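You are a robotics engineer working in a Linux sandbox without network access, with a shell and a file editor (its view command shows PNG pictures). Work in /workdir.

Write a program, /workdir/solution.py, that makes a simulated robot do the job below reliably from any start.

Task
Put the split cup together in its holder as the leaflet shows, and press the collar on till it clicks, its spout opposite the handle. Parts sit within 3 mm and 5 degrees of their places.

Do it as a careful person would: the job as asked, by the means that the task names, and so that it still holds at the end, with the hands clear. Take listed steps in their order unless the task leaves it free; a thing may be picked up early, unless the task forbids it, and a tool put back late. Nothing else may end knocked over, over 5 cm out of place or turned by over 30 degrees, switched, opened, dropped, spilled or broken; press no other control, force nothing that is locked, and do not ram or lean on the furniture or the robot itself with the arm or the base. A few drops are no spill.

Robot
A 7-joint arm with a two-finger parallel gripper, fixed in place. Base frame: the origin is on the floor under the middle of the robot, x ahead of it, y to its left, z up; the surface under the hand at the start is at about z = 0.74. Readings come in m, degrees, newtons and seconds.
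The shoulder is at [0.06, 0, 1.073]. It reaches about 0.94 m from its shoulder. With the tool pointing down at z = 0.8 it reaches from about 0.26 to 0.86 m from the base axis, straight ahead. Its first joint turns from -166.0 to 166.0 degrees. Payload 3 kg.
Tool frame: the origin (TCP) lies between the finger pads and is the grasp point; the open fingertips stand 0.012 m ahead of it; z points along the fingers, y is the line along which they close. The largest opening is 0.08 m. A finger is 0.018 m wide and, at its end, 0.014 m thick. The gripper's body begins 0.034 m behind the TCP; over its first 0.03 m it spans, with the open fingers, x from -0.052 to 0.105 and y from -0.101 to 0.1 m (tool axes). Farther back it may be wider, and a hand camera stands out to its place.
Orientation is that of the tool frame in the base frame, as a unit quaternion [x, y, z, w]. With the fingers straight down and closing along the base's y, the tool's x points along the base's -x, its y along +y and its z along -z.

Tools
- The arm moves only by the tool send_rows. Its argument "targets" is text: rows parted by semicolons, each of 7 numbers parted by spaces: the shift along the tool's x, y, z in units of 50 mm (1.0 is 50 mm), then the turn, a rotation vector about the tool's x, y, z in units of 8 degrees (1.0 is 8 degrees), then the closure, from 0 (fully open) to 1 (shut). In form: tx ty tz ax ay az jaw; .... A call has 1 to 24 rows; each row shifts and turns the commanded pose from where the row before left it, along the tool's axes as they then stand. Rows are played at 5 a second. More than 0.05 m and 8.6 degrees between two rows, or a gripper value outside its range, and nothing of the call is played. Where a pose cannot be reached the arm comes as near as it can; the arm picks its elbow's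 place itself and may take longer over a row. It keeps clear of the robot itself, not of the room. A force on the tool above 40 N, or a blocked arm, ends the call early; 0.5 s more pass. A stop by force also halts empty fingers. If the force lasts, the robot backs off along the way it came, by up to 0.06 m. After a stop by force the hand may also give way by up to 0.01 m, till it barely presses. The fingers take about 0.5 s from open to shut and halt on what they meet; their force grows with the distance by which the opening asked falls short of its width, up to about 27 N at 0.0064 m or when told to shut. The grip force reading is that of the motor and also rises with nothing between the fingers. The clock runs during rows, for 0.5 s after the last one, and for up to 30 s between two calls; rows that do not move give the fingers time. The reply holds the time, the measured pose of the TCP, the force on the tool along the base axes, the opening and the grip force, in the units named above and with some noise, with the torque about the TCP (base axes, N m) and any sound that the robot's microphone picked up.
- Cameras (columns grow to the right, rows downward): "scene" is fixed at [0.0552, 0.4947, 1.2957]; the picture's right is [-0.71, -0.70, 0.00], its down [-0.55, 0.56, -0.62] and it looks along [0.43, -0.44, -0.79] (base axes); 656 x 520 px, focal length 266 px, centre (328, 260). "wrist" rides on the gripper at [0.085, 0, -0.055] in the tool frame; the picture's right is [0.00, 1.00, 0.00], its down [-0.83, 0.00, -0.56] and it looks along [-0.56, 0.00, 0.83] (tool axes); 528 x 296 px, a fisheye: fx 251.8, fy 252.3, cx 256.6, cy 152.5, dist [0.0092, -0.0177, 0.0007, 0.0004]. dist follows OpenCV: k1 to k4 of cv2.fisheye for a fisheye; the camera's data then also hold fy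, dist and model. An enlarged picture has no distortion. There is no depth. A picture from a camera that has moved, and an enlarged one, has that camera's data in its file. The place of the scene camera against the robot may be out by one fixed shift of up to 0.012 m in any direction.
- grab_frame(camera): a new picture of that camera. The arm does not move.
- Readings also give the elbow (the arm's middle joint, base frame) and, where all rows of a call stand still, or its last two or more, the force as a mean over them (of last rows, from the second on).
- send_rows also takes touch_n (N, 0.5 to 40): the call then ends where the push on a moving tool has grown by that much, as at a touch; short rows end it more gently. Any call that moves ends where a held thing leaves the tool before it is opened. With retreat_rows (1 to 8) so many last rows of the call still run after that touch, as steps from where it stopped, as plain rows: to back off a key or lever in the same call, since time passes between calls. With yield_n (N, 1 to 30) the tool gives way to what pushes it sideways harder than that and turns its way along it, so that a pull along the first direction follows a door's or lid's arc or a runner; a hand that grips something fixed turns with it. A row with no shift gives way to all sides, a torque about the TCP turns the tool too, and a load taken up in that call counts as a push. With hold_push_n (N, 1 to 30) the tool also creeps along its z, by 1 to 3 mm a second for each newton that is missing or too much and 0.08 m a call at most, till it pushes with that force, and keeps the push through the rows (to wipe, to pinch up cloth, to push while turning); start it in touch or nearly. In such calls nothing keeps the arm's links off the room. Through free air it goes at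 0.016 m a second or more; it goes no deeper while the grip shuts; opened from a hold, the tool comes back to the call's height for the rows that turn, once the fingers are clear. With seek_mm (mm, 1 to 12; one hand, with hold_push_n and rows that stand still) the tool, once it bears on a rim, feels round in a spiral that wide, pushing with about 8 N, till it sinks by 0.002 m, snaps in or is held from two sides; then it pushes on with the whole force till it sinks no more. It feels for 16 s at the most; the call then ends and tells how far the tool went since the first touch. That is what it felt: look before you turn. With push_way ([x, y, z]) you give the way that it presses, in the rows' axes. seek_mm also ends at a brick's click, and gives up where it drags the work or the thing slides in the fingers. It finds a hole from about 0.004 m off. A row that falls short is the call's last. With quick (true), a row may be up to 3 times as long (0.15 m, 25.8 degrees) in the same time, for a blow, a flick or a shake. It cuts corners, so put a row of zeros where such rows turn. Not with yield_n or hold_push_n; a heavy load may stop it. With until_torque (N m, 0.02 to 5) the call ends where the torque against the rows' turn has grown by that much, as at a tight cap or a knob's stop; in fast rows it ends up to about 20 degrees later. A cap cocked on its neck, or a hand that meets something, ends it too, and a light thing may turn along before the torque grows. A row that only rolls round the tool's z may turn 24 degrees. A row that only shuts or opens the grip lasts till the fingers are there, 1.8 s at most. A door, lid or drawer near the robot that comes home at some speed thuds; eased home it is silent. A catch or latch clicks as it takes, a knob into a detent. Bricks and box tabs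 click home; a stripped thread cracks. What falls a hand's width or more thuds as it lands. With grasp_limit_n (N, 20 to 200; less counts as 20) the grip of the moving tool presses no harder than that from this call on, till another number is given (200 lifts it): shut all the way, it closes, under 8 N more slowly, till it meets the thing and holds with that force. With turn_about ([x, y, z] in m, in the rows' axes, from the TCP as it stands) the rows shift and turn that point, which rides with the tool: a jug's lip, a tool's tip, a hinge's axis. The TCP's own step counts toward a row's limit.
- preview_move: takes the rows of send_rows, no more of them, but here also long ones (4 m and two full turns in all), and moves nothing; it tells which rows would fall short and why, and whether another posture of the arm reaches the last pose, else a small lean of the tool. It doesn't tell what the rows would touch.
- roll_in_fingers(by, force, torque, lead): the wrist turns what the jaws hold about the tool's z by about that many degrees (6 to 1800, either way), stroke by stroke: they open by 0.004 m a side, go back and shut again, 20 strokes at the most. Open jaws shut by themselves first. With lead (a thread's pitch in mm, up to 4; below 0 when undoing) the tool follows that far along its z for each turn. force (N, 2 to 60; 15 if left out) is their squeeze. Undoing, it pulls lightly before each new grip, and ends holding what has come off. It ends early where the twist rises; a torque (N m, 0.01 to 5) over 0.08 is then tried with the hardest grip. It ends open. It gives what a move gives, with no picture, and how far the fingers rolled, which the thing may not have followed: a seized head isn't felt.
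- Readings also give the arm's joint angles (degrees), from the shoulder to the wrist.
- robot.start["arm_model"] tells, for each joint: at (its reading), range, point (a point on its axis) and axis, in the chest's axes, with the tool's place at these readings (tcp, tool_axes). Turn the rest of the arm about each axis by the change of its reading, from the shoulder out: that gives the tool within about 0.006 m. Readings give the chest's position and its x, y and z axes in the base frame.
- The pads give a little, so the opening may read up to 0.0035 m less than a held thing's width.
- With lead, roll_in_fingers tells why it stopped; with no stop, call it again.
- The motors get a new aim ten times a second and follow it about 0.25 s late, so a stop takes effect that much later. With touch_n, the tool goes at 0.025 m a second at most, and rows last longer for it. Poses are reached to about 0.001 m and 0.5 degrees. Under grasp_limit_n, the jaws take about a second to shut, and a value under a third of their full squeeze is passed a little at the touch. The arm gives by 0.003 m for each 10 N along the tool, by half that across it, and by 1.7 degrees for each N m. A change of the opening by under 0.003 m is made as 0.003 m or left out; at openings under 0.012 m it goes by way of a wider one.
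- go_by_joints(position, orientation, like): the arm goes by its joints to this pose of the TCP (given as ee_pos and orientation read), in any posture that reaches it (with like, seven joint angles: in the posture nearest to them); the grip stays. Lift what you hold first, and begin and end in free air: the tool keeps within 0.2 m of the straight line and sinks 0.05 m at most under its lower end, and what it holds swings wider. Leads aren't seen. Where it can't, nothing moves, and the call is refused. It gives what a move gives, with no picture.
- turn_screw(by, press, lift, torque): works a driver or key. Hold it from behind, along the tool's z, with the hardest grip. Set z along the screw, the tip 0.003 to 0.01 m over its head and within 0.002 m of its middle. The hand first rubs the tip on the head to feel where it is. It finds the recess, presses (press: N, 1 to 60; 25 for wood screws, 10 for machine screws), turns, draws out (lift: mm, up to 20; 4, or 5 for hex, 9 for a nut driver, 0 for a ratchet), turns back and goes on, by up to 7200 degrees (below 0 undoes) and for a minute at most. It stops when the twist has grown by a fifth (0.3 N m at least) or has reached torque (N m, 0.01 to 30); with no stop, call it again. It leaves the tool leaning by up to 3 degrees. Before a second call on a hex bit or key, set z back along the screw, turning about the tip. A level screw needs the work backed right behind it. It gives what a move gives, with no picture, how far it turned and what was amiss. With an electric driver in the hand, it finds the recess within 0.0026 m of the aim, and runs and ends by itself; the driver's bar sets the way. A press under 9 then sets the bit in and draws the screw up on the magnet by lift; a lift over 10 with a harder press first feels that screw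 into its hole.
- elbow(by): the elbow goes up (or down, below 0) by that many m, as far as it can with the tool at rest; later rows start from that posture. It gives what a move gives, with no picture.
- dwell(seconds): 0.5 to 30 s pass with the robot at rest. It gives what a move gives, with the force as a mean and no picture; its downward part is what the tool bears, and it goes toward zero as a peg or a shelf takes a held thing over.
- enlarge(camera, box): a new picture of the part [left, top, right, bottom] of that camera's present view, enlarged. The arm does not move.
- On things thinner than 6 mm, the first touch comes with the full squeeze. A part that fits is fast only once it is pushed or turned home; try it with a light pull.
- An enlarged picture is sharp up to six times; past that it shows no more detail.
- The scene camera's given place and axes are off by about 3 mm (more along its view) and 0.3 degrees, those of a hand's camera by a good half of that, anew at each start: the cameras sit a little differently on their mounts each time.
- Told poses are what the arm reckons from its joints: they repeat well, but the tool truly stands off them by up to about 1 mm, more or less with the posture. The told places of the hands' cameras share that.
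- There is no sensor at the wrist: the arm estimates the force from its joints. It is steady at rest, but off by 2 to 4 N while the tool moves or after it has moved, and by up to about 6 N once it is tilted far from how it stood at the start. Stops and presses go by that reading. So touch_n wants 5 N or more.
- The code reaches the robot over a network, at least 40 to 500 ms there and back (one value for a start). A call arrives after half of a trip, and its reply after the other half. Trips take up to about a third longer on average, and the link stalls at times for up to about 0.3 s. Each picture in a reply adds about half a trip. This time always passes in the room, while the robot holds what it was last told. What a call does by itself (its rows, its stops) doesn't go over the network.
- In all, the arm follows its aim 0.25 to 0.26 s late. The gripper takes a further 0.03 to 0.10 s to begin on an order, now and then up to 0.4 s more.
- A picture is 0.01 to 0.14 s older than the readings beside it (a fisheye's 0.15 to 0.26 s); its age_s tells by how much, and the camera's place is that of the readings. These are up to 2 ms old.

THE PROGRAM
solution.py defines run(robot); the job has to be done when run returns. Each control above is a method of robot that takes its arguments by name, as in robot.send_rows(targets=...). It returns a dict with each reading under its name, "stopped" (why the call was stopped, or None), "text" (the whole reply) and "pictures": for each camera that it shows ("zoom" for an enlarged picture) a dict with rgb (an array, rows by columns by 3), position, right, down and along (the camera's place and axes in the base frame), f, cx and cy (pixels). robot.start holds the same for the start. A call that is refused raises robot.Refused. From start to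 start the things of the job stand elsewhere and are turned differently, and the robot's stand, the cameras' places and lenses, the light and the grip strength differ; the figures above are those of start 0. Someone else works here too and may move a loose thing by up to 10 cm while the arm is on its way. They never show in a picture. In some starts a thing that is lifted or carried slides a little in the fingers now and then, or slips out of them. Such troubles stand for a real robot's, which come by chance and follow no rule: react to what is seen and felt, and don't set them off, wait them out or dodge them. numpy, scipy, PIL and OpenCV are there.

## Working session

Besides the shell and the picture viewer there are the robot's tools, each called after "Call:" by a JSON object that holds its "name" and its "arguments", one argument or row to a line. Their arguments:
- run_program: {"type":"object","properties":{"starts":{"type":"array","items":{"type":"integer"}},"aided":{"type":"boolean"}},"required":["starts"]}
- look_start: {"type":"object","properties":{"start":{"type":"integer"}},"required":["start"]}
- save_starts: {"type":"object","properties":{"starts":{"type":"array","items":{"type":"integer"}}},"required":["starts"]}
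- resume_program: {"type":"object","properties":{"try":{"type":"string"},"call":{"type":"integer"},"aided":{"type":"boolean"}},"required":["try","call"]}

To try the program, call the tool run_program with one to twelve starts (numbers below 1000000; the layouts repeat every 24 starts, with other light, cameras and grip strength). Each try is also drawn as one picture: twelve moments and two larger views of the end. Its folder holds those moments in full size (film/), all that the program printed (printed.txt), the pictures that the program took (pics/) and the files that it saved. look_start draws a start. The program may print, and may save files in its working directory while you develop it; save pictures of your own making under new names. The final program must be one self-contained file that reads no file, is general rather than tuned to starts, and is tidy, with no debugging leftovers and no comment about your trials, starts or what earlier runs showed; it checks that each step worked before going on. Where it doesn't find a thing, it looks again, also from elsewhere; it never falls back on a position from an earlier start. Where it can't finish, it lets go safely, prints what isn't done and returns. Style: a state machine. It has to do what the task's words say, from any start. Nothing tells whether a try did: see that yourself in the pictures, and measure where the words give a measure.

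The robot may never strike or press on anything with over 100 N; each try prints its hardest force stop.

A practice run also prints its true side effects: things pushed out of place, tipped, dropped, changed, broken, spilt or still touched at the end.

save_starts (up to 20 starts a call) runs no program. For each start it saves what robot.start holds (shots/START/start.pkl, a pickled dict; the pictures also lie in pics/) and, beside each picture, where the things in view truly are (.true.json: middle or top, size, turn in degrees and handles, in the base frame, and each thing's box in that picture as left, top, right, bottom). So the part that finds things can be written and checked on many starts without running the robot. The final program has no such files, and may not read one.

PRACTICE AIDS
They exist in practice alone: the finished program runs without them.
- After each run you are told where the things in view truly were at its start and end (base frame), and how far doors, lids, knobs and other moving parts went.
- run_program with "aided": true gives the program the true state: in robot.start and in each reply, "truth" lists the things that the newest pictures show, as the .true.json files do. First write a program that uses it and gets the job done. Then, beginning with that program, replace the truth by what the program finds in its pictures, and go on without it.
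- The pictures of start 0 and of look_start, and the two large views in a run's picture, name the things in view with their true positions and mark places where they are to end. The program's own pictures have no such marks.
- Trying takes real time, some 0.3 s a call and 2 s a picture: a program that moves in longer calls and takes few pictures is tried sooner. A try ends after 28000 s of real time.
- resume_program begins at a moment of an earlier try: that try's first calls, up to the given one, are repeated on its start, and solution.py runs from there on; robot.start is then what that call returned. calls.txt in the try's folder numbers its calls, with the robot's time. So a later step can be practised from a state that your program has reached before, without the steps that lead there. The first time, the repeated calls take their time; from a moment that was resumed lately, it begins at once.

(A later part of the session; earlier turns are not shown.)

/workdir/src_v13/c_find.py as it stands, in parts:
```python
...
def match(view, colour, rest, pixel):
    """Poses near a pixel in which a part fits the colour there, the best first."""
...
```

Call:
{"name": "run_program", "arguments": {
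  "starts": [485,486,487,488,489,490,491,492,493,494,495,496]
}}

```text
start 485: the program ran to its end; ended at 377 s after 204 calls; force stops 0; side effects: none; picture: runs/129_start485/film.png
truly, at the start (base frame, m): short divider middle [0.003, 0.524, 0.775], turned 0.0 degrees; medium divider middle [0.003, 0.428, 0.775], turned 0.0 degrees; long divider middle [0.004, 0.556, 0.775], turned 0.0 degrees; medium divider middle [0.003, 0.492, 0.775], turned 0.0 degrees; short divider middle [0.003, 0.46, 0.775], turned 0.0 degrees; slide-in handle middle [0.198, 0.479, 0.756], turned 177.0 degrees; spout collar middle [0.36, 0.595, 0.752], turned 44.0 degrees; slotted block middle [0.003, 0.492, 0.751], turned 0.0 degrees; split cup body middle [0.159, 0.587, 0.777], turned 0.0 degrees
truly, at the end (base frame, m): short divider middle [0.155, 0.553, 0.779], turned -179.0 degrees; medium divider middle [0.155, 0.604, 0.779], turned 1.0 degrees; long divider middle [0.155, 0.588, 0.779], turned 1.0 degrees; medium divider middle [0.155, 0.571, 0.779], turned -180.0 degrees; short divider middle [0.155, 0.621, 0.779], turned 1.0 degrees; slide-in handle middle [0.232, 0.588, 0.782], turned 1.0 degrees; spout collar middle [0.151, 0.588, 0.812], turned 0.0 degrees; split cup body middle [0.159, 0.588, 0.777], turned 1.0 degrees; slotted block middle [0.003, 0.492, 0.751], turned 0.0 degrees; split cup leaflet middle [0.158, 0.872, 0.873], turned -9.0 degrees
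Done: the dividers and the handle are in their seats, and the collar has clicked. END t376 calls 204

start 486: the program ran to its end; ended at 320 s after 206 calls; force stops 0; side effects: none; picture: runs/129_start486/film.png
truly, at the start (base frame, m): short divider middle [0.499, 0.544, 0.775], turned -38.0 degrees; medium divider middle [0.44, 0.469, 0.775], turned -38.0 degrees; long divider middle [0.519, 0.569, 0.775], turned -38.0 degrees; medium divider middle [0.479, 0.519, 0.775], turned -38.0 degrees; short divider middle [0.459, 0.494, 0.775], turned -38.0 degrees; slide-in handle middle [0.738, 0.199, 0.756], turned -117.0 degrees; spout collar middle [0.801, 0.318, 0.752], turned -158.0 degrees; pouring strainer middle [0.27, 0.617, 0.757], turned -45.0 degrees
truly, at the end (base frame, m): short divider middle [0.641, 0.423, 0.779], turned 134.0 degrees; medium divider middle [0.678, 0.459, 0.779], turned 134.0 degrees; long divider middle [0.666, 0.447, 0.779], turned 134.0 degrees; medium divider middle [0.654, 0.435, 0.779], turned 134.0 degrees; short divider middle [0.691, 0.47, 0.779], turned 134.0 degrees; slide-in handle middle [0.72, 0.392, 0.782], turned -46.0 degrees; spout collar middle [0.664, 0.45, 0.812], turned -45.0 degrees; split cup body middle [0.669, 0.444, 0.777], turned -46.0 degrees; slotted block middle [0.479, 0.518, 0.751], turned -38.0 degrees; split cup leaflet middle [0.867, 0.635, 0.873], turned -45.0 degrees
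Done: the dividers and the handle are in their seats, and the collar has clicked. END t320 calls 206

start 487: the program ran to its end; ended at 298 s after 194 calls; force stops 0; side effects: none; picture: runs/129_start487/film.png
truly, at the start (base frame, m): short divider middle [0.466, 0.462, 0.775], turned -80.0 degrees; medium divider middle [0.372, 0.445, 0.775], turned -80.0 degrees; long divider middle [0.498, 0.468, 0.775], turned -80.0 degrees; medium divider middle [0.435, 0.457, 0.775], turned -80.0 degrees; short divider middle [0.403, 0.451, 0.775], turned -80.0 degrees; slide-in handle middle [0.42, 0.151, 0.756], turned -106.0 degrees; spout collar middle [0.587, 0.122, 0.752], turned 61.0 degrees; split cup body middle [0.528, 0.302, 0.777], turned -45.0 degrees; slotted block middle [0.435, 0.457, 0.751], turned -80.0 degrees
truly, at the end (base frame, m): short divider middle [0.501, 0.282, 0.779], turned -45.0 degrees; medium divider middle [0.537, 0.318, 0.779], turned -45.0 degrees; long divider middle [0.525, 0.306, 0.779], turned -45.0 degrees; medium divider middle [0.512, 0.294, 0.779], turned -45.0 degrees; short divider middle [0.549, 0.329, 0.779], turned -46.0 degrees; slide-in handle middle [0.579, 0.251, 0.782], turned -45.0 degrees; spout collar middle [0.522, 0.309, 0.812], turned -45.0 degrees; split cup body middle [0.528, 0.303, 0.777], turned -45.0 degrees; slotted block middle [0.436, 0.457, 0.751], turned -80.0 degrees; split cup leaflet middle [0.713, 0.511, 0.873], turned -54.0 degrees
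Done: the dividers and the handle are in their seats, and the collar has clicked. END t298 calls 194

start 488: the program ran to its end; ended at 295 s after 193 calls; force stops 0; side effects: none; picture: runs/129_start488/film.png
truly, at the start (base frame, m): short divider middle [-0.009, 0.803, 0.775], turned -4.0 degrees; medium divider middle [-0.017, 0.707, 0.775], turned -4.0 degrees; long divider middle [-0.007, 0.835, 0.775], turned -4.0 degrees; medium divider middle [-0.012, 0.771, 0.775], turned -4.0 degrees; short divider middle [-0.014, 0.739, 0.775], turned -4.0 degrees; slide-in handle middle [0.35, 0.597, 0.756], turned -129.0 degrees; spout collar middle [0.34, 0.723, 0.752], turned -3.0 degrees; pouring strainer middle [-0.245, 0.577, 0.757], turned 0.0 degrees
truly, at the end (base frame, m): short divider middle [0.155, 0.771, 0.779], turned 0.0 degrees; medium divider middle [0.155, 0.754, 0.779], turned 0.0 degrees; long divider middle [0.155, 0.737, 0.779], turned 0.0 degrees; medium divider middle [0.155, 0.721, 0.779], turned 0.0 degrees; short divider middle [0.155, 0.704, 0.779], turned 0.0 degrees; slide-in handle middle [0.232, 0.738, 0.782], turned 0.0 degrees; spout collar middle [0.151, 0.738, 0.812], turned 0.0 degrees; split cup body middle [0.159, 0.738, 0.777], turned 0.0 degrees; slotted block middle [-0.011, 0.779, 0.751], turned -4.0 degrees; split cup leaflet middle [0.13, 1.007, 0.873], turned 1.0 degrees
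Done: the dividers and the handle are in their seats, and the collar has clicked. END t295 calls 193

start 489: the program ran to its end; ended at 294 s after 199 calls; force stops 0; side effects: none; picture: runs/129_start489/film.png
truly, at the start (base frame, m): short divider middle [0.549, 0.558, 0.775], turned -80.0 degrees; medium divider middle [0.454, 0.542, 0.775], turned -80.0 degrees; long divider middle [0.58, 0.564, 0.775], turned -80.0 degrees; medium divider middle [0.517, 0.553, 0.775], turned -80.0 degrees; short divider middle [0.486, 0.547, 0.775], turned -80.0 degrees; slide-in handle middle [0.495, 0.366, 0.756], turned 91.0 degrees; spout collar middle [0.663, 0.202, 0.752], turned -26.0 degrees; split cup body middle [0.634, 0.408, 0.777], turned -45.0 degrees
truly, at the end (base frame, m): short divider middle [0.608, 0.387, 0.779], turned -45.0 degrees; medium divider middle [0.643, 0.424, 0.779], turned -45.0 degrees; long divider middle [0.631, 0.411, 0.779], turned -45.0 degrees; medium divider middle [0.619, 0.4, 0.779], turned -45.0 degrees; short divider middle [0.656, 0.435, 0.779], turned -45.0 degrees; slide-in handle middle [0.686, 0.357, 0.782], turned -45.0 degrees; spout collar middle [0.629, 0.414, 0.812], turned -46.0 degrees; split cup body middle [0.634, 0.409, 0.777], turned -45.0 degrees; slotted block middle [0.516, 0.553, 0.751], turned -80.0 degrees; split cup leaflet middle [0.83, 0.575, 0.873], turned -35.0 degrees
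Done: the dividers and the handle are in their seats, and the collar has clicked. END t294 calls 199

start 490: the program ran to its end; ended at 422 s after 198 calls; force stops 0; side effects: none; picture: runs/129_start490/film.png
truly, at the start (base frame, m): short divider middle [0.092, 0.677, 0.775], turned 3.0 degrees; medium divider middle [0.096, 0.581, 0.775], turned 3.0 degrees; long divider middle [0.09, 0.708, 0.775], turned 3.0 degrees; medium divider middle [0.093, 0.645, 0.775], turned 3.0 degrees; short divider middle [0.095, 0.613, 0.775], turned 3.0 degrees; slide-in handle middle [0.405, 0.606, 0.756], turned -99.0 degrees; spout collar middle [0.437, 0.707, 0.752], turned 180.0 degrees; slotted block middle [0.093, 0.645, 0.751], turned 3.0 degrees; split cup body middle [0.259, 0.737, 0.777], turned 0.0 degrees
truly, at the end (base frame, m): short divider middle [0.256, 0.704, 0.779], turned 179.0 degrees; medium divider middle [0.256, 0.755, 0.779], turned 179.0 degrees; long divider middle [0.255, 0.738, 0.779], turned 179.0 degrees; medium divider middle [0.255, 0.721, 0.779], turned 179.0 degrees; short divider middle [0.256, 0.772, 0.779], turned 179.0 degrees; slide-in handle middle [0.332, 0.737, 0.782], turned -1.0 degrees; spout collar middle [0.251, 0.738, 0.812], turned -1.0 degrees; split cup body middle [0.259, 0.738, 0.777], turned -1.0 degrees; split cup leaflet middle [0.226, 0.955, 0.873], turned 12.0 degrees; slotted block middle [0.093, 0.645, 0.751], turned 2.0 degrees
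Done: the dividers and the handle are in their seats, and the collar has clicked. END t422 calls 198

start 491: the program ran to its end; ended at 324 s after 196 calls; force stops 0; side effects: none; picture: runs/129_start491/film.png
truly, at the start (base frame, m): short divider middle [0.345, 0.526, 0.775], turned -10.0 degrees; medium divider middle [0.329, 0.431, 0.775], turned -10.0 degrees; long divider middle [0.35, 0.557, 0.775], turned -10.0 degrees; medium divider middle [0.34, 0.494, 0.775], turned -10.0 degrees; short divider middle [0.335, 0.463, 0.775], turned -10.0 degrees; slide-in handle middle [0.571, 0.271, 0.756], turned -83.0 degrees; spout collar middle [0.688, 0.353, 0.752], turned 135.0 degrees; slotted block middle [0.34, 0.494, 0.751], turned -10.0 degrees; pouring strainer middle [0.129, 0.617, 0.757], turned -45.0 degrees; drip tray middle [0.252, 0.74, 0.747], turned -45.0 degrees; split cup body middle [0.528, 0.444, 0.777], turned -45.0 degrees
truly, at the end (base frame, m): short divider middle [0.501, 0.423, 0.779], turned 135.0 degrees; medium divider middle [0.537, 0.459, 0.779], turned 135.0 degrees; long divider middle [0.525, 0.447, 0.779], turned 135.0 degrees; medium divider middle [0.513, 0.435, 0.779], turned 135.0 degrees; short divider middle [0.549, 0.471, 0.779], turned 135.0 degrees; slide-in handle middle [0.58, 0.393, 0.782], turned -45.0 degrees; spout collar middle [0.522, 0.45, 0.812], turned -45.0 degrees; split cup body middle [0.528, 0.444, 0.777], turned -45.0 degrees; slotted block middle [0.34, 0.496, 0.751], turned -9.0 degrees; split cup leaflet middle [0.75, 0.63, 0.873], turned -55.0 degrees
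Done: the dividers and the handle are in their seats, and the collar has clicked. END t324 calls 196

start 492: the program ran to its end; ended at 323 s after 206 calls; force stops 0; side effects: none; picture: runs/129_start492/film.png
truly, at the start (base frame, m): short divider middle [0.118, 0.65, 0.775], turned 2.0 degrees; medium divider middle [0.121, 0.554, 0.775], turned 2.0 degrees; long divider middle [0.117, 0.682, 0.775], turned 2.0 degrees; medium divider middle [0.119, 0.618, 0.775], turned 2.0 degrees; short divider middle [0.12, 0.586, 0.775], turned 2.0 degrees; slide-in handle middle [0.285, 0.488, 0.756], turned 20.0 degrees; spout collar middle [0.442, 0.605, 0.752], turned -4.0 degrees
truly, at the end (base frame, m): short divider middle [0.256, 0.604, 0.779], turned -180.0 degrees; medium divider middle [0.255, 0.621, 0.779], turned -180.0 degrees; long divider middle [0.255, 0.638, 0.779], turned -180.0 degrees; medium divider middle [0.255, 0.655, 0.779], turned 180.0 degrees; short divider middle [0.255, 0.672, 0.779], turned -180.0 degrees; slide-in handle middle [0.332, 0.638, 0.782], turned 0.0 degrees; spout collar middle [0.251, 0.638, 0.812], turned 0.0 degrees; split cup body middle [0.259, 0.638, 0.777], turned 0.0 degrees; slotted block middle [0.119, 0.618, 0.751], turned 2.0 degrees; split cup leaflet middle [0.224, 0.909, 0.873], turned 13.0 degrees
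Done: the dividers and the handle are in their seats, and the collar has clicked. END t323 calls 206

start 493: the program ran to its end; ended at 355 s after 204 calls; force stops 0; side effects: none; picture: runs/129_start493/film.png
truly, at the start (base frame, m): short divider middle [0.046, 0.707, 0.775], turned -35.0 degrees; medium divider middle [-0.009, 0.629, 0.775], turned -35.0 degrees; long divider middle [0.064, 0.734, 0.775], turned -35.0 degrees; medium divider middle [0.027, 0.681, 0.775], turned -35.0 degrees; short divider middle [0.009, 0.655, 0.775], turned -35.0 degrees; slide-in handle middle [0.373, 0.599, 0.756], turned 9.0 degrees; spout collar middle [0.38, 0.712, 0.752], turned -2.0 degrees; split cup body middle [0.209, 0.737, 0.777], turned 0.0 degrees; slotted block middle [0.027, 0.681, 0.751], turned -35.0 degrees
truly, at the end (base frame, m): short divider middle [0.205, 0.771, 0.779], turned 0.0 degrees; medium divider middle [0.205, 0.755, 0.779], turned 0.0 degrees; long divider middle [0.205, 0.737, 0.779], turned 0.0 degrees; medium divider middle [0.205, 0.721, 0.779], turned 0.0 degrees; short divider middle [0.205, 0.704, 0.779], turned 0.0 degrees; slide-in handle middle [0.282, 0.738, 0.782], turned 0.0 degrees; spout collar middle [0.201, 0.738, 0.812], turned -1.0 degrees; split cup body middle [0.209, 0.738, 0.777], turned 0.0 degrees; slotted block middle [0.027, 0.681, 0.751], turned -35.0 degrees; split cup leaflet middle [0.163, 0.996, 0.873], turned 5.0 degrees
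Done: the dividers and the handle are in their seats, and the collar has clicked. END t355 calls 204

start 494: the program ran to its end; ended at 392 s after 199 calls; force stops 0; side effects: none; picture: runs/129_start494/film.png
truly, at the start (base frame, m): short divider middle [0.413, 0.507, 0.775], turned -35.0 degrees; medium divider middle [0.359, 0.428, 0.775], turned -35.0 degrees; long divider middle [0.431, 0.533, 0.775], turned -35.0 degrees; medium divider middle [0.395, 0.481, 0.775], turned -35.0 degrees; short divider middle [0.377, 0.454, 0.775], turned -35.0 degrees; slide-in handle middle [0.341, 0.304, 0.756], turned -21.0 degrees; spout collar middle [0.614, 0.206, 0.752], turned 178.0 degrees; split cup body middle [0.528, 0.373, 0.777], turned -45.0 degrees
truly, at the end (base frame, m): short divider middle [0.549, 0.401, 0.779], turned 135.0 degrees; medium divider middle [0.538, 0.388, 0.779], turned 135.0 degrees; long divider middle [0.525, 0.377, 0.779], turned 135.0 degrees; medium divider middle [0.513, 0.364, 0.779], turned 135.0 degrees; short divider middle [0.501, 0.352, 0.779], turned 135.0 degrees; slide-in handle middle [0.58, 0.323, 0.782], turned -45.0 degrees; spout collar middle [0.522, 0.379, 0.812], turned -45.0 degrees; split cup body middle [0.528, 0.374, 0.777], turned -45.0 degrees; slotted block middle [0.395, 0.481, 0.751], turned -35.0 degrees; split cup leaflet middle [0.703, 0.573, 0.873], turned -50.0 degrees
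Done: the dividers and the handle are in their seats, and the collar has clicked. END t392 calls 199

start 495: the program ran to its end; ended at 304 s after 194 calls; force stops 0; side effects: none; picture: runs/129_start495/film.png
truly, at the start (base frame, m): short divider middle [0.532, 0.595, 0.775], turned -8.0 degrees; medium divider middle [0.52, 0.5, 0.775], turned -8.0 degrees; long divider middle [0.536, 0.627, 0.775], turned -8.0 degrees; medium divider middle [0.528, 0.564, 0.775], turned -8.0 degrees; short divider middle [0.524, 0.532, 0.775], turned -8.0 degrees; slide-in handle middle [0.705, 0.483, 0.756], turned 159.0 degrees; spout collar middle [0.682, 0.2, 0.752], turned -39.0 degrees; split cup body middle [0.634, 0.408, 0.777], turned -45.0 degrees; slotted block middle [0.528, 0.564, 0.751], turned -8.0 degrees; pouring strainer middle [0.235, 0.581, 0.757], turned -45.0 degrees
truly, at the end (base frame, m): short divider middle [0.655, 0.436, 0.779], turned 135.0 degrees; medium divider middle [0.643, 0.424, 0.779], turned 135.0 degrees; long divider middle [0.631, 0.412, 0.779], turned 135.0 degrees; medium divider middle [0.619, 0.4, 0.779], turned 135.0 degrees; short divider middle [0.607, 0.388, 0.779], turned 135.0 degrees; slide-in handle middle [0.685, 0.357, 0.782], turned -45.0 degrees; spout collar middle [0.628, 0.415, 0.812], turned -46.0 degrees; split cup body middle [0.634, 0.409, 0.777], turned -45.0 degrees; slotted block middle [0.528, 0.564, 0.751], turned -7.0 degrees; split cup leaflet middle [0.828, 0.57, 0.873], turned -43.0 degrees
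Done: the dividers and the handle are in their seats, and the collar has clicked. END t304 calls 194

start 496: the program ran to its end; ended at 367 s after 197 calls; force stops 0; side effects: none; picture: runs/129_start496/film.png
truly, at the start (base frame, m): short divider middle [0.797, 0.129, 0.775], turned -96.0 degrees; medium divider middle [0.702, 0.139, 0.775], turned -96.0 degrees; long divider middle [0.829, 0.125, 0.775], turned -96.0 degrees; medium divider middle [0.765, 0.132, 0.775], turned -96.0 degrees; short divider middle [0.733, 0.135, 0.775], turned -96.0 degrees; slide-in handle middle [0.603, 0.112, 0.756], turned 52.0 degrees; spout collar middle [0.883, -0.226, 0.752], turned 66.0 degrees
truly, at the end (base frame, m): short divider middle [0.821, -0.055, 0.779], turned -89.0 degrees; medium divider middle [0.805, -0.055, 0.779], turned -89.0 degrees; long divider middle [0.788, -0.055, 0.779], turned -89.0 degrees; medium divider middle [0.771, -0.055, 0.779], turned -89.0 degrees; short divider middle [0.754, -0.055, 0.779], turned -89.0 degrees; slide-in handle middle [0.79, -0.132, 0.782], turned -89.0 degrees; spout collar middle [0.788, -0.051, 0.812], turned -89.0 degrees; split cup body middle [0.788, -0.059, 0.777], turned -89.0 degrees; slotted block middle [0.766, 0.132, 0.751], turned -96.0 degrees; split cup leaflet middle [1.085, -0.062, 0.873], turned -93.0 degrees
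Done: the dividers and the handle are in their seats, and the collar has clicked. END t367 calls 197
```

```bash
cd /workdir; python3 dev/sum.py 129 | cut -c1-300; python3 tmp/s32.py 129 | cut -c1-200
```

```text
485 OK t376 
486 OK t320  | lon/pinch#21 sup 0.47
487 OK t298  col:faaglAI.KP.
488 OK t295  lon:sG.faaglAI. | lon/pinch#24 sup 0.50 | sho/lift#95 slid -9.5
489 OK t294 
490 OK t422  | lon/lift#23 slid -10.4 | han/lift#144 sup 0.40
491 OK t324 
492 OK t323  | med/lift#71 slid -11.2
493 OK t355  han:faaglAI.
494 OK t392  | han/lift#144 slid -13.3
495 OK t304  | han/align#145 slid -5.1
496 OK t367  | lon/pinch#21 sup 0.52 | sho/pinch#90 sup 0.42
12 12
```

Call:
{"name": "run_program", "arguments": {
  "starts": [497,498,499,500,501,502,503,504,529,506,507,532]
}}

```text
start 497: the program ran to its end; ended at 349 s after 193 calls; force stops 0; side effects: none; picture: runs/130_start497/film.png
truly, at the start (base frame, m): short divider middle [0.375, 0.523, 0.775], turned -46.0 degrees; medium divider middle [0.306, 0.456, 0.775], turned -46.0 degrees; long divider middle [0.398, 0.545, 0.775], turned -46.0 degrees; medium divider middle [0.352, 0.501, 0.775], turned -46.0 degrees; short divider middle [0.329, 0.478, 0.775], turned -46.0 degrees; slide-in handle middle [0.539, 0.519, 0.756], turned 96.0 degrees; spout collar middle [0.606, 0.3, 0.752], turned -104.0 degrees; split cup body middle [0.492, 0.408, 0.777], turned -45.0 degrees; slotted block middle [0.352, 0.501, 0.751], turned -46.0 degrees
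truly, at the end (base frame, m): short divider middle [0.514, 0.436, 0.779], turned -45.0 degrees; medium divider middle [0.501, 0.424, 0.779], turned -45.0 degrees; long divider middle [0.489, 0.412, 0.779], turned -45.0 degrees; medium divider middle [0.478, 0.4, 0.779], turned -45.0 degrees; short divider middle [0.466, 0.388, 0.779], turned -45.0 degrees; slide-in handle middle [0.544, 0.358, 0.782], turned -45.0 degrees; spout collar middle [0.487, 0.415, 0.812], turned -45.0 degrees; split cup body middle [0.493, 0.409, 0.777], turned -45.0 degrees; slotted block middle [0.352, 0.501, 0.751], turned -46.0 degrees; split cup leaflet middle [0.7, 0.62, 0.873], turned -37.0 degrees
Done: the dividers and the handle are in their seats, and the collar has clicked. END t349 calls 193

start 498: the program ran to its end; ended at 328 s after 199 calls; force stops 0; side effects: none; picture: runs/130_start498/film.png
truly, at the start (base frame, m): short divider middle [0.428, 0.51, 0.775], turned -15.0 degrees; medium divider middle [0.404, 0.417, 0.775], turned -15.0 degrees; long divider middle [0.437, 0.541, 0.775], turned -15.0 degrees; medium divider middle [0.42, 0.479, 0.775], turned -15.0 degrees; short divider middle [0.412, 0.448, 0.775], turned -15.0 degrees; slide-in handle middle [0.501, 0.218, 0.756], turned 145.0 degrees; spout collar middle [0.728, 0.251, 0.752], turned -94.0 degrees
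truly, at the end (base frame, m): short divider middle [0.619, 0.401, 0.779], turned 136.0 degrees; medium divider middle [0.608, 0.388, 0.779], turned 136.0 degrees; long divider middle [0.595, 0.376, 0.779], turned 136.0 degrees; medium divider middle [0.583, 0.365, 0.779], turned 136.0 degrees; short divider middle [0.572, 0.352, 0.779], turned 136.0 degrees; slide-in handle middle [0.651, 0.323, 0.782], turned -44.0 degrees; spout collar middle [0.593, 0.38, 0.812], turned -45.0 degrees; split cup body middle [0.599, 0.374, 0.777], turned -44.0 degrees; slotted block middle [0.42, 0.478, 0.751], turned -15.0 degrees; split cup leaflet middle [0.807, 0.531, 0.873], turned -39.0 degrees
Done: the dividers and the handle are in their seats, and the collar has clicked. END t328 calls 199

start 499: the program ran to its end; ended at 333 s after 204 calls; force stops 0; side effects: none; picture: runs/130_start499/film.png
truly, at the start (base frame, m): short divider middle [0.435, 0.555, 0.775], turned -34.0 degrees; medium divider middle [0.382, 0.475, 0.775], turned -34.0 degrees; long divider middle [0.452, 0.582, 0.775], turned -34.0 degrees; medium divider middle [0.417, 0.528, 0.775], turned -34.0 degrees; short divider middle [0.399, 0.502, 0.775], turned -34.0 degrees; slide-in handle middle [0.528, 0.128, 0.756], turned -60.0 degrees; spout collar middle [0.672, 0.242, 0.752], turned 77.0 degrees; split cup body middle [0.528, 0.373, 0.777], turned -45.0 degrees; slotted block middle [0.417, 0.528, 0.751], turned -34.0 degrees; split cup leaflet middle [0.71, 0.588, 0.873], turned -38.0 degrees
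truly, at the end (base frame, m): short divider middle [0.549, 0.4, 0.779], turned 134.0 degrees; medium divider middle [0.537, 0.388, 0.779], turned 134.0 degrees; long divider middle [0.525, 0.377, 0.779], turned 135.0 degrees; medium divider middle [0.513, 0.364, 0.779], turned 135.0 degrees; short divider middle [0.501, 0.353, 0.779], turned 135.0 degrees; slide-in handle middle [0.579, 0.322, 0.782], turned -46.0 degrees; spout collar middle [0.522, 0.379, 0.812], turned -46.0 degrees; split cup body middle [0.528, 0.374, 0.777], turned -46.0 degrees; slotted block middle [0.417, 0.528, 0.751], turned -34.0 degrees; split cup leaflet middle [0.71, 0.588, 0.873], turned -38.0 degrees
Done: the dividers and the handle are in their seats, and the collar has clicked. END t333 calls 204

start 500: the program ran to its end; ended at 367 s after 200 calls; force stops 0; side effects: none; picture: runs/130_start500/film.png
truly, at the start (base frame, m): short divider middle [-0.006, 0.709, 0.775], turned 6.0 degrees; medium divider middle [0.004, 0.613, 0.775], turned 6.0 degrees; long divider middle [-0.01, 0.741, 0.775], turned 6.0 degrees; medium divider middle [-0.003, 0.677, 0.775], turned 6.0 degrees; short divider middle [0.001, 0.645, 0.775], turned 6.0 degrees; slide-in handle middle [0.183, 0.517, 0.756], turned 23.0 degrees; spout collar middle [0.322, 0.69, 0.752], turned 166.0 degrees; split cup body middle [0.159, 0.687, 0.777], turned 0.0 degrees; slotted block middle [-0.003, 0.677, 0.751], turned 6.0 degrees
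truly, at the end (base frame, m): short divider middle [0.156, 0.721, 0.779], turned 179.0 degrees; medium divider middle [0.156, 0.705, 0.779], turned 179.0 degrees; long divider middle [0.155, 0.687, 0.779], turned 180.0 degrees; medium divider middle [0.155, 0.671, 0.779], turned 180.0 degrees; short divider middle [0.155, 0.653, 0.779], turned 180.0 degrees; slide-in handle middle [0.232, 0.687, 0.782], turned 0.0 degrees; spout collar middle [0.151, 0.687, 0.812], turned 0.0 degrees; split cup body middle [0.159, 0.687, 0.777], turned 0.0 degrees; slotted block middle [-0.003, 0.678, 0.751], turned 6.0 degrees; split cup leaflet middle [0.172, 0.963, 0.873], turned 14.0 degrees
Done: the dividers and the handle are in their seats, and the collar has clicked. END t366 calls 200

start 501: the program ran to its end; ended at 307 s after 193 calls; force stops 0; side effects: none; picture: runs/130_start501/film.png
truly, at the start (base frame, m): short divider middle [0.403, 0.579, 0.775], turned -43.0 degrees; medium divider middle [0.337, 0.51, 0.775], turned -43.0 degrees; long divider middle [0.425, 0.603, 0.775], turned -43.0 degrees; medium divider middle [0.381, 0.556, 0.775], turned -43.0 degrees; short divider middle [0.359, 0.533, 0.775], turned -43.0 degrees; slide-in handle middle [0.375, 0.36, 0.756], turned -123.0 degrees; spout collar middle [0.66, 0.295, 0.752], turned -150.0 degrees; split cup body middle [0.492, 0.408, 0.777], turned -45.0 degrees
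truly, at the end (base frame, m): short divider middle [0.514, 0.436, 0.779], turned -46.0 degrees; medium divider middle [0.502, 0.424, 0.779], turned -46.0 degrees; long divider middle [0.489, 0.412, 0.779], turned -46.0 degrees; medium divider middle [0.477, 0.4, 0.779], turned -46.0 degrees; short divider middle [0.464, 0.388, 0.779], turned -46.0 degrees; slide-in handle middle [0.543, 0.357, 0.782], turned -46.0 degrees; spout collar middle [0.486, 0.415, 0.812], turned -46.0 degrees; split cup body middle [0.492, 0.409, 0.777], turned -46.0 degrees; slotted block middle [0.381, 0.556, 0.751], turned -44.0 degrees; split cup leaflet middle [0.675, 0.604, 0.873], turned -53.0 degrees
Done: the dividers and the handle are in their seats, and the collar has clicked. END t307 calls 193

start 502: the program ran to its end; ended at 326 s after 200 calls; force stops 0; side effects: none; picture: runs/130_start502/film.png
truly, at the start (base frame, m): short divider middle [0.382, 0.447, 0.775], turned -21.0 degrees; medium divider middle [0.349, 0.357, 0.775], turned -21.0 degrees; long divider middle [0.394, 0.477, 0.775], turned -21.0 degrees; medium divider middle [0.371, 0.417, 0.775], turned -21.0 degrees; short divider middle [0.36, 0.387, 0.775], turned -21.0 degrees; slide-in handle middle [0.468, 0.209, 0.756], turned -5.0 degrees; spout collar middle [0.633, 0.244, 0.752], turned 60.0 degrees; split cup body middle [0.528, 0.373, 0.777], turned -45.0 degrees
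truly, at the end (base frame, m): short divider middle [0.501, 0.352, 0.779], turned 135.0 degrees; medium divider middle [0.537, 0.388, 0.779], turned 135.0 degrees; long divider middle [0.524, 0.376, 0.779], turned 136.0 degrees; medium divider middle [0.513, 0.364, 0.779], turned 135.0 degrees; short divider middle [0.549, 0.4, 0.779], turned 135.0 degrees; slide-in handle middle [0.579, 0.322, 0.782], turned -45.0 degrees; spout collar middle [0.522, 0.379, 0.812], turned -46.0 degrees; split cup body middle [0.528, 0.373, 0.777], turned -45.0 degrees; slotted block middle [0.372, 0.418, 0.751], turned -21.0 degrees; split cup leaflet middle [0.744, 0.549, 0.873], turned -31.0 degrees
Done: the dividers and the handle are in their seats, and the collar has clicked. END t326 calls 200

start 503: the program ran to its end; ended at 388 s after 206 calls; force stops 0; side effects: none; picture: runs/130_start503/film.png
truly, at the start (base frame, m): short divider middle [0.019, 0.709, 0.775], turned 29.0 degrees; medium divider middle [0.065, 0.624, 0.775], turned 29.0 degrees; long divider middle [0.004, 0.737, 0.775], turned 29.0 degrees; medium divider middle [0.034, 0.681, 0.775], turned 29.0 degrees; short divider middle [0.05, 0.653, 0.775], turned 29.0 degrees; slide-in handle middle [0.393, 0.503, 0.756], turned -64.0 degrees; spout collar middle [0.376, 0.697, 0.752], turned -161.0 degrees; pouring strainer middle [-0.195, 0.477, 0.757], turned 0.0 degrees
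truly, at the end (base frame, m): short divider middle [0.205, 0.671, 0.779], turned 180.0 degrees; medium divider middle [0.205, 0.654, 0.779], turned 179.0 degrees; long divider middle [0.204, 0.637, 0.779], turned 180.0 degrees; medium divider middle [0.205, 0.62, 0.779], turned 180.0 degrees; short divider middle [0.205, 0.604, 0.779], turned 180.0 degrees; slide-in handle middle [0.281, 0.637, 0.782], turned 0.0 degrees; spout collar middle [0.201, 0.638, 0.812], turned 0.0 degrees; split cup body middle [0.209, 0.638, 0.777], turned 0.0 degrees; slotted block middle [0.034, 0.681, 0.751], turned 28.0 degrees; split cup leaflet middle [0.184, 0.934, 0.873], turned -5.0 degrees
Done: the dividers and the handle are in their seats, and the collar has clicked. END t388 calls 206

start 504: the program ran to its end; ended at 321 s after 199 calls; force stops 0; side effects: none; picture: runs/130_start504/film.png
truly, at the start (base frame, m): short divider middle [0.355, 0.499, 0.775], turned -53.0 degrees; medium divider middle [0.279, 0.44, 0.775], turned -53.0 degrees; long divider middle [0.381, 0.518, 0.775], turned -53.0 degrees; medium divider middle [0.33, 0.479, 0.775], turned -53.0 degrees; short divider middle [0.304, 0.46, 0.775], turned -53.0 degrees; slide-in handle middle [0.503, 0.245, 0.756], turned -30.0 degrees; spout collar middle [0.593, 0.287, 0.752], turned -47.0 degrees; pouring strainer middle [0.058, 0.546, 0.757], turned -45.0 degrees; slotted block middle [0.33, 0.479, 0.751], turned -53.0 degrees; drip tray middle [0.182, 0.67, 0.747], turned -45.0 degrees
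truly, at the end (base frame, m): short divider middle [0.431, 0.352, 0.779], turned -44.0 degrees; medium divider middle [0.466, 0.388, 0.779], turned -44.0 degrees; long divider middle [0.454, 0.377, 0.779], turned -44.0 degrees; medium divider middle [0.443, 0.364, 0.779], turned -44.0 degrees; short divider middle [0.478, 0.401, 0.779], turned -44.0 degrees; slide-in handle middle [0.51, 0.323, 0.782], turned -44.0 degrees; spout collar middle [0.452, 0.379, 0.812], turned -44.0 degrees; split cup body middle [0.457, 0.374, 0.777], turned -44.0 degrees; slotted block middle [0.332, 0.481, 0.751], turned -52.0 degrees; split cup leaflet middle [0.648, 0.547, 0.873], turned -39.0 degrees
Done: the dividers and the handle are in their seats, and the collar has clicked. END t321 calls 199

start 529: the program ran to its end; ended at 455 s after 237 calls; force stops 0; side effects: none; picture: runs/130_start529/film.png
truly, at the start (base frame, m): short divider middle [0.018, 0.774, 0.775], turned -9.0 degrees; medium divider middle [0.003, 0.679, 0.775], turned -9.0 degrees; long divider middle [0.023, 0.805, 0.775], turned -9.0 degrees; medium divider middle [0.013, 0.742, 0.775], turned -9.0 degrees; short divider middle [0.008, 0.711, 0.775], turned -9.0 degrees; slide-in handle middle [0.329, 0.603, 0.756], turned 172.0 degrees; spout collar middle [0.383, 0.771, 0.752], turned -176.0 degrees
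truly, at the end (base frame, m): short divider middle [0.205, 0.754, 0.779], turned 1.0 degrees; medium divider middle [0.206, 0.804, 0.779], turned 1.0 degrees; long divider middle [0.205, 0.788, 0.779], turned 1.0 degrees; medium divider middle [0.205, 0.771, 0.779], turned 1.0 degrees; short divider middle [0.206, 0.821, 0.779], turned 1.0 degrees; slide-in handle middle [0.282, 0.788, 0.782], turned 1.0 degrees; spout collar middle [0.201, 0.787, 0.812], turned 1.0 degrees; split cup body middle [0.209, 0.788, 0.777], turned 1.0 degrees; split cup leaflet middle [0.215, 1.03, 0.873], turned 15.0 degrees; slotted block middle [0.013, 0.745, 0.751], turned -9.0 degrees
Done: the dividers and the handle are in their seats, and the collar has clicked. END t455 calls 237

start 506: the program ran to its end; ended at 303 s after 191 calls; force stops 0; side effects: none; picture: runs/130_start506/film.png
truly, at the start (base frame, m): short divider middle [0.521, 0.583, 0.775], turned -17.0 degrees; medium divider middle [0.492, 0.491, 0.775], turned -17.0 degrees; long divider middle [0.53, 0.613, 0.775], turned -17.0 degrees; medium divider middle [0.511, 0.552, 0.775], turned -17.0 degrees; short divider middle [0.502, 0.522, 0.775], turned -17.0 degrees; slide-in handle middle [0.617, 0.28, 0.756], turned 173.0 degrees; spout collar middle [0.788, 0.325, 0.752], turned -160.0 degrees; split cup body middle [0.669, 0.444, 0.777], turned -45.0 degrees; slotted block middle [0.511, 0.552, 0.751], turned -17.0 degrees
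truly, at the end (base frame, m): short divider middle [0.643, 0.422, 0.779], turned 136.0 degrees; medium divider middle [0.679, 0.458, 0.779], turned 136.0 degrees; long divider middle [0.666, 0.447, 0.779], turned 136.0 degrees; medium divider middle [0.654, 0.435, 0.779], turned 136.0 degrees; short divider middle [0.69, 0.47, 0.779], turned 136.0 degrees; slide-in handle middle [0.721, 0.394, 0.782], turned -44.0 degrees; spout collar middle [0.663, 0.45, 0.812], turned -44.0 degrees; split cup body middle [0.669, 0.444, 0.777], turned -44.0 degrees; slotted block middle [0.511, 0.552, 0.751], turned -17.0 degrees; split cup leaflet middle [0.852, 0.645, 0.873], turned -62.0 degrees
Done: the dividers and the handle are in their seats, and the collar has clicked. END t303 calls 191

start 507: the program ran to its end; ended at 326 s after 208 calls; force stops 0; side effects: none; picture: runs/130_start507/film.png
truly, at the start (base frame, m): short divider middle [0.44, 0.585, 0.775], turned -22.0 degrees; medium divider middle [0.403, 0.497, 0.775], turned -22.0 degrees; long divider middle [0.452, 0.615, 0.775], turned -22.0 degrees; medium divider middle [0.428, 0.556, 0.775], turned -22.0 degrees; short divider middle [0.415, 0.526, 0.775], turned -22.0 degrees; slide-in handle middle [0.516, 0.192, 0.756], turned -122.0 degrees; spout collar middle [0.707, 0.307, 0.752], turned -117.0 degrees; pouring strainer middle [0.164, 0.581, 0.757], turned -45.0 degrees
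truly, at the end (base frame, m): short divider middle [0.585, 0.436, 0.779], turned 135.0 degrees; medium divider middle [0.573, 0.424, 0.779], turned 135.0 degrees; long divider middle [0.561, 0.412, 0.779], turned 135.0 degrees; medium divider middle [0.549, 0.399, 0.779], turned 135.0 degrees; short divider middle [0.537, 0.388, 0.779], turned 135.0 degrees; slide-in handle middle [0.615, 0.358, 0.782], turned -45.0 degrees; spout collar middle [0.558, 0.415, 0.812], turned -45.0 degrees; split cup body middle [0.563, 0.409, 0.777], turned -45.0 degrees; split cup leaflet middle [0.713, 0.599, 0.873], turned -41.0 degrees; slotted block middle [0.428, 0.557, 0.751], turned -22.0 degrees
Done: the dividers and the handle are in their seats, and the collar has clicked. END t326 calls 208

start 532: the program ran to its end; ended at 357 s after 207 calls; force stops 0; side effects: none; picture: runs/130_start532/film.png
truly, at the start (base frame, m): short divider middle [0.024, 0.758, 0.775], turned 1.0 degrees; medium divider middle [0.026, 0.662, 0.775], turned 1.0 degrees; long divider middle [0.024, 0.79, 0.775], turned 1.0 degrees; medium divider middle [0.025, 0.726, 0.775], turned 1.0 degrees; short divider middle [0.025, 0.694, 0.775], turned 1.0 degrees; slide-in handle middle [0.106, 0.517, 0.756], turned -70.0 degrees; spout collar middle [0.226, 0.536, 0.752], turned -2.0 degrees; split cup body middle [0.209, 0.687, 0.777], turned 0.0 degrees; slotted block middle [0.025, 0.726, 0.751], turned 1.0 degrees; pouring strainer middle [-0.195, 0.527, 0.757], turned 0.0 degrees
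truly, at the end (base frame, m): short divider middle [0.205, 0.722, 0.779], turned -179.0 degrees; medium divider middle [0.204, 0.705, 0.779], turned -179.0 degrees; long divider middle [0.205, 0.688, 0.779], turned 1.0 degrees; medium divider middle [0.205, 0.67, 0.779], turned -179.0 degrees; short divider middle [0.205, 0.653, 0.779], turned -179.0 degrees; slide-in handle middle [0.282, 0.689, 0.782], turned 1.0 degrees; spout collar middle [0.201, 0.688, 0.812], turned 0.0 degrees; split cup body middle [0.209, 0.688, 0.777], turned 1.0 degrees; slotted block middle [0.025, 0.726, 0.751], turned 1.0 degrees; split cup leaflet middle [0.19, 0.957, 0.873], turned 8.0 degrees
Done: the dividers and the handle are in their seats, and the collar has clicked. END t357 calls 207
```

```bash
cd /workdir; python3 dev/sum.py 130 | cut -c1-400; python3 tmp/s32.py 130 | cut -c1-200
cat src/a_geometry.py | sed -n 20,105p
```

```text
497 OK t349 
498 OK t328 
499 OK t333  col:faaglAI.KP. | lon/pinch#21 sup 0.52 | sho/pinch#96 sup 0.44
500 OK t366  | sho/lift#95 slid -9.2
501 OK t307  lon:sG.faaglAI.
502 OK t326 
503 OK t388 
504 OK t321 
506 OK t303 
507 OK t326  han:fagbfaglAI.
529 OK t455  sho:faglAI.faglAIR. han:faglAI.H. col:fa?ZVS?aglAI.KP. | lon/lift#23 slid -12.5 | med/lift#47 slid -13.0 | sho/insert#123 STOP stopped in row 6: the held thing left the tool; the commanded pos | col/salvage#175 touch [0.9, -0.3, -3.6] [2.7, -3.4, 2.0] | col/align#207 slid -3.8
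532 OK t357  lon:sG.fagbfaaglAI. | lon/grasp#19 touch [-0.6, 1.3, -2.7] [2.2, -0.3, -0.8]
12 12
MM = 0.001
UP = np.array([0.0, 0.0, 1.0])


# ---------------------------------------------------------------- poses (4 x 4 matrices)

def pose(position=(0, 0, 0), rotation=np.eye(3)):
    matrix = np.eye(4)
    matrix[:3, :3], matrix[:3, 3] = rotation, position
    return matrix


def turn(x=0.0, y=0.0, z=0.0):
    """The rotation matrix of a rotation vector."""
    return Rotation.from_rotvec([x, y, z], degrees=True).as_matrix()


def rotation_vector(rotation):
    return Rotation.from_matrix(rotation).as_rotvec(degrees=True)


def inverse(frame):
    return np.linalg.inv(frame)


def place(frame, points):
    """Points given in a frame, in the frame's parent."""
    return np.asarray(points) @ frame[:3, :3].T + frame[:3, 3]


def shifted(frame, by):
    return pose(frame[:3, 3] + by, frame[:3, :3])


def spun(frame, yaw):
    """A frame turned about its own z."""
    return frame @ pose(rotation=turn(z=yaw))


def turned_about(frame, rotation, pivot):
    return pose(pivot + rotation @ (frame[:3, 3] - pivot), rotation @ frame[:3, :3])


def moved(frame, change):
    """A frame shifted (mm) and turned along and about its own axes."""
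    return frame @ pose(change[:3] * MM, turn(*change[3:]))


def change_between(before, after):
    """The shift (mm) and turn that take one frame to another, along and about the first one's axes."""
    step = inverse(before) @ after
    return np.r_[step[:3, 3] / MM, rotation_vector(step[:3, :3])]


def heading(yaw):
    """The level unit vector of a yaw."""
    return np.array([np.cos(np.radians(yaw)), np.sin(np.radians(yaw)), 0.0])


def bearing(vector):
    """The yaw of a vector."""
    return float(np.degrees(np.arctan2(vector[1], vector[0])))


def wrap(angle, middle=0.0, period=360.0):
    return (angle - middle + period / 2) % period - period / 2 + middle


def length(vector):
    return float(np.linalg.norm(vector))


def angle_between(a, b):
    return float(np.degrees(np.arctan2(length(np.cross(a, b)), np.dot(a, b))))


# ---------------------------------------------------------------- shapes (lists of convex solids)

def box(xs, ys, zs, bevel=0.0):
    """The corners of a box, its edges cut back by a bevel."""
    corners = np.array(list(itertools.product(xs, ys, zs)), float)
    if bevel:
        inward = np.sign(corners.mean(0) - corners) * bevel
        corners = np.vstack([corners + inward * keep for keep in 1 - np.eye(3)])
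    return corners * MM
```

```bash
cd /workdir && sed -n 1,160p src/b_view.py
```

```text
# ---------------------------------------------------------------- pictures

# Colours as (hue, its tolerance, least saturation, most saturation), with the white put right.
PURPLE, RED = (275, 45, 0.22, 2), (12, 12, 0.62, 2)
YELLOW, TEAL = (50, 14, 0.58, 2), (172, 28, 0.18, 2)
BROWN, GREY = (24, 6, 0.35, 0.65), (0, 360, -1, 0.16)
BARE_WOOD, BLOCK_WOOD = (38, 6.5, 0.2, 0.5), (28.5, 4.5, 0.38, 0.65)


class View:
    """A picture and its camera, with the colour cast (white) taken out."""

    def __init__(self, picture, white, origin=None):
        self.rgb = cv2.GaussianBlur((picture["rgb"] / white).astype(np.float32), (0, 0), 0.7)
        self.hsv = cv2.cvtColor(self.rgb / 255, cv2.COLOR_RGB2HSV)
        self.size = self.rgb.shape[:2]
        self.hidden = np.zeros(self.size, bool)
        self.origin = np.asarray(picture["position"] if origin is None else origin, float)
        self.axes = np.array([picture["right"], picture["down"], picture["along"]], float)
        self.focal = np.array([picture["f"], picture.get("fy", picture["f"])], float)
        self.centre = np.array([picture["cx"], picture["cy"]], float) - 0.5
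        self.fisheye = picture["dist"] if picture.get("model") == "fisheye" else None
        self.maps = {}

    def likeness(self, colour):
        """How much each pixel has this colour, from 0 to 1."""
        if colour not in self.maps:
            hue, tolerance, least, most = colour
            h, s, v = np.moveaxis(self.hsv, -1, 0)
            margins = [(tolerance - abs(wrap(h - hue))) / 4, (s - least) / 0.08, (most - s) / 0.08, (v - 0.07) / 0.04]
            self.maps[colour] = np.clip(np.min(margins, 0) + 0.5, 0, 1)
        return self.maps[colour]

    def radius(self, angle):
        """How far from the centre, in focal lengths, a ray at this angle to the axis falls."""
        if self.fisheye is None:
            return np.tan(np.minimum(angle, 1.5))
        return angle * np.polyval([*self.fisheye[::-1], 1.0], angle ** 2)

    def project(self, points):
        local = (np.asarray(points) - self.origin) @ self.axes.T
        aside = np.linalg.norm(local[..., :2], axis=-1, keepdims=True) + 1e-12
        angle = np.minimum(np.arctan2(aside, local[..., 2:]), 1.6)
        return self.centre + self.focal * self.radius(angle) * local[..., :2] / aside

    def on_level(self, pixel, z):
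        """The point at height z that a pixel shows, or None if it looks past that level."""
        aside = (np.asarray(pixel, float) - self.centre) / self.focal + 1e-9
        angles = np.linspace(0, 1.45, 600)
        angle = np.interp(length(aside), self.radius(angles), angles)
        ray = np.r_[np.sin(angle) * aside / length(aside), np.cos(angle)] @ self.axes
        return self.origin + ray * (z - self.origin[2]) / ray[2] if ray[2] < -0.2 else None

    def scale(self, point):
        """Pixels to the metre at a point."""
        return self.focal[0] / length(point - self.origin)

    def shows(self, pixels):
        within = ((pixels >= 2) & (pixels <= np.array(self.size[::-1]) - 3)).all(-1)
        return within & (sample(self.hidden.view(np.uint8), pixels) < 0.5)

    def draw(self, solids, frame):
        """The mask that solids cover, and the hull of each as (corner numbers, pixels)."""
        mask, hulls = np.zeros(self.size, np.uint8), []
        pixels = self.project(place(frame, np.vstack(solids))).astype(np.float32)
        for corners in np.split(pixels, np.cumsum([len(solid) for solid in solids])[:-1]):
            order = cv2.convexHull(corners, returnPoints=False)[:, 0]
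            cv2.fillConvexPoly(mask, np.rint(corners[order] * 16).astype(np.int32), 1, shift=4)
            hulls.append((order, corners[order]))
        return mask, hulls

    def without(self, solids, frame):
        """The same view with what these solids cover left out of all measuring."""
        view = copy.copy(self)
        view.hidden = self.hidden | (grown(self.draw(solids, frame)[0], 4) > 0)
        return view

    def without_colours(self, *colours):
        """The same view with what has one of these colours left out of all measuring."""
        view = copy.copy(self)
        view.hidden = self.hidden | (grown(np.uint8(sum(map(self.likeness, colours)) > 0.5), 2) > 0)
        return view

    def with_pale(self, colour, solids, frame):
        """The same view in which, on these solids, a colour also counts where a reflection washes it out."""
        hue, tolerance, least, most = colour
        pale = self.likeness((hue, tolerance - 3, min(least, 0.27), most)) * self.draw(solids, frame)[0]
        view = copy.copy(self)
        view.maps = {**self.maps, colour: np.maximum(self.likeness(colour), pale)}
        return view

    def share(self, colour, mask):
        """How much of a mask has this colour."""
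        return float(self.likeness(colour)[mask > 0].mean()) if mask.any() else 0.0

    def outline(self, solids, frame):
        """Points on the visible outline of solids, in their own frame, and its outward normals."""
        mask, hulls = self.draw(solids, frame)
        ends = np.vstack([np.stack([solid[order], solid[np.roll(order, -1)]], 1)
                          for solid, (order, _) in zip(solids, hulls)])
        runs = np.vstack([np.roll(corners, -1, 0) - corners for _, corners in hulls])
        spans = np.linalg.norm(runs, axis=1) + 1e-9
        counts = np.clip(np.rint(spans / 3), 0, 60).astype(int)
        edge = np.repeat(np.arange(len(counts)), counts)
        share = (np.arange(len(edge)) - np.repeat(np.cumsum(counts) - counts, counts) + 0.5) / counts[edge]
        points = ends[edge, 0] + share[:, None] * (ends[edge, 1] - ends[edge, 0])
        normals = (runs[:, ::-1] * (1, -1) / spans[:, None])[edge]
        pixels = self.project(place(frame, points))
        keep = self.shows(pixels) & (sample(mask, pixels + 2.2 * normals) < 0.3)
        return points[keep], normals[keep]

    def edges(self, pixels, normals, colour, reach):
        """Where along each normal the thing ends, and how clearly. With no colour: where it gets darker."""
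        steps = np.arange(-reach - 3, reach + 4)
        line = pixels[:, None] + steps[:, None] * normals[:, None]
        rgb = sample(self.rgb, line)
        slope = np.linalg.norm(rgb[:, 2:] - rgb[:, :-2], axis=-1)
        if colour is None:
            level = np.log(rgb.sum(-1) + 30)
            drop = (level[:, 2:-4] - level[:, 4:-2]) * 6
        else:
            level = sample(self.likeness(colour), line)
            drop = np.maximum(level[:, :-6], level[:, 1:-5]) - np.minimum(level[:, 5:-1], level[:, 6:])
        peak = (slope[:, 2:-2] >= slope[:, 1:-3]) & (slope[:, 2:-2] >= slope[:, 3:-1])
        clear = np.clip(drop, 0, 1) * peak * slope[:, 2:-2] / (slope[:, 2:-2] + 12) * self.shows(line[:, 3:-3])
        best = np.argmax(clear * np.exp(-0.5 * (steps[3:-3] / reach) ** 2), 1)
        rows = np.arange(len(best))
        before, at, after = (slope[rows, best + k] for k in (1, 2, 3))
        between = np.clip((after - before) / (2 * np.maximum(2 * at - before - after, 1e-6)), -0.5, 0.5)
        return steps[3:-3][best] + between, clear[rows, best]


def sample(image, pixels):
    """Values of a picture at pixels given as (..., 2), between the pixels' centres too."""
    if image.ndim == 3:
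        return np.stack([sample(image[..., channel], pixels) for channel in range(3)], -1)
    return map_coordinates(image, [pixels[..., 1], pixels[..., 0]], np.float32, order=1, mode="nearest")


def grown(mask, by):
    return cv2.dilate(mask, cv2.getStructuringElement(cv2.MORPH_ELLIPSE, (2 * by + 1, 2 * by + 1)))


def white_of(picture):
    """The colour cast of a picture, from its bright and nearly grey pixels."""
    rgb = cv2.blur(picture["rgb"].astype(np.float32), (5, 5)).reshape(-1, 3)
    rgb = rgb[(rgb.min(1) > 80) & (rgb.max(1) < 250)]
    white = np.ones(3)
    for limit in (0.26, 0.18, 0.12):
        even = rgb / white
        pale = rgb[even.min(1) > (1 - limit) * even.max(1)]
        if len(pale) > 200:
            white = np.median(pale / pale.mean(1, keepdims=True), 0)
    return white


# ---------------------------------------------------------------- fitting shapes to pictures
```

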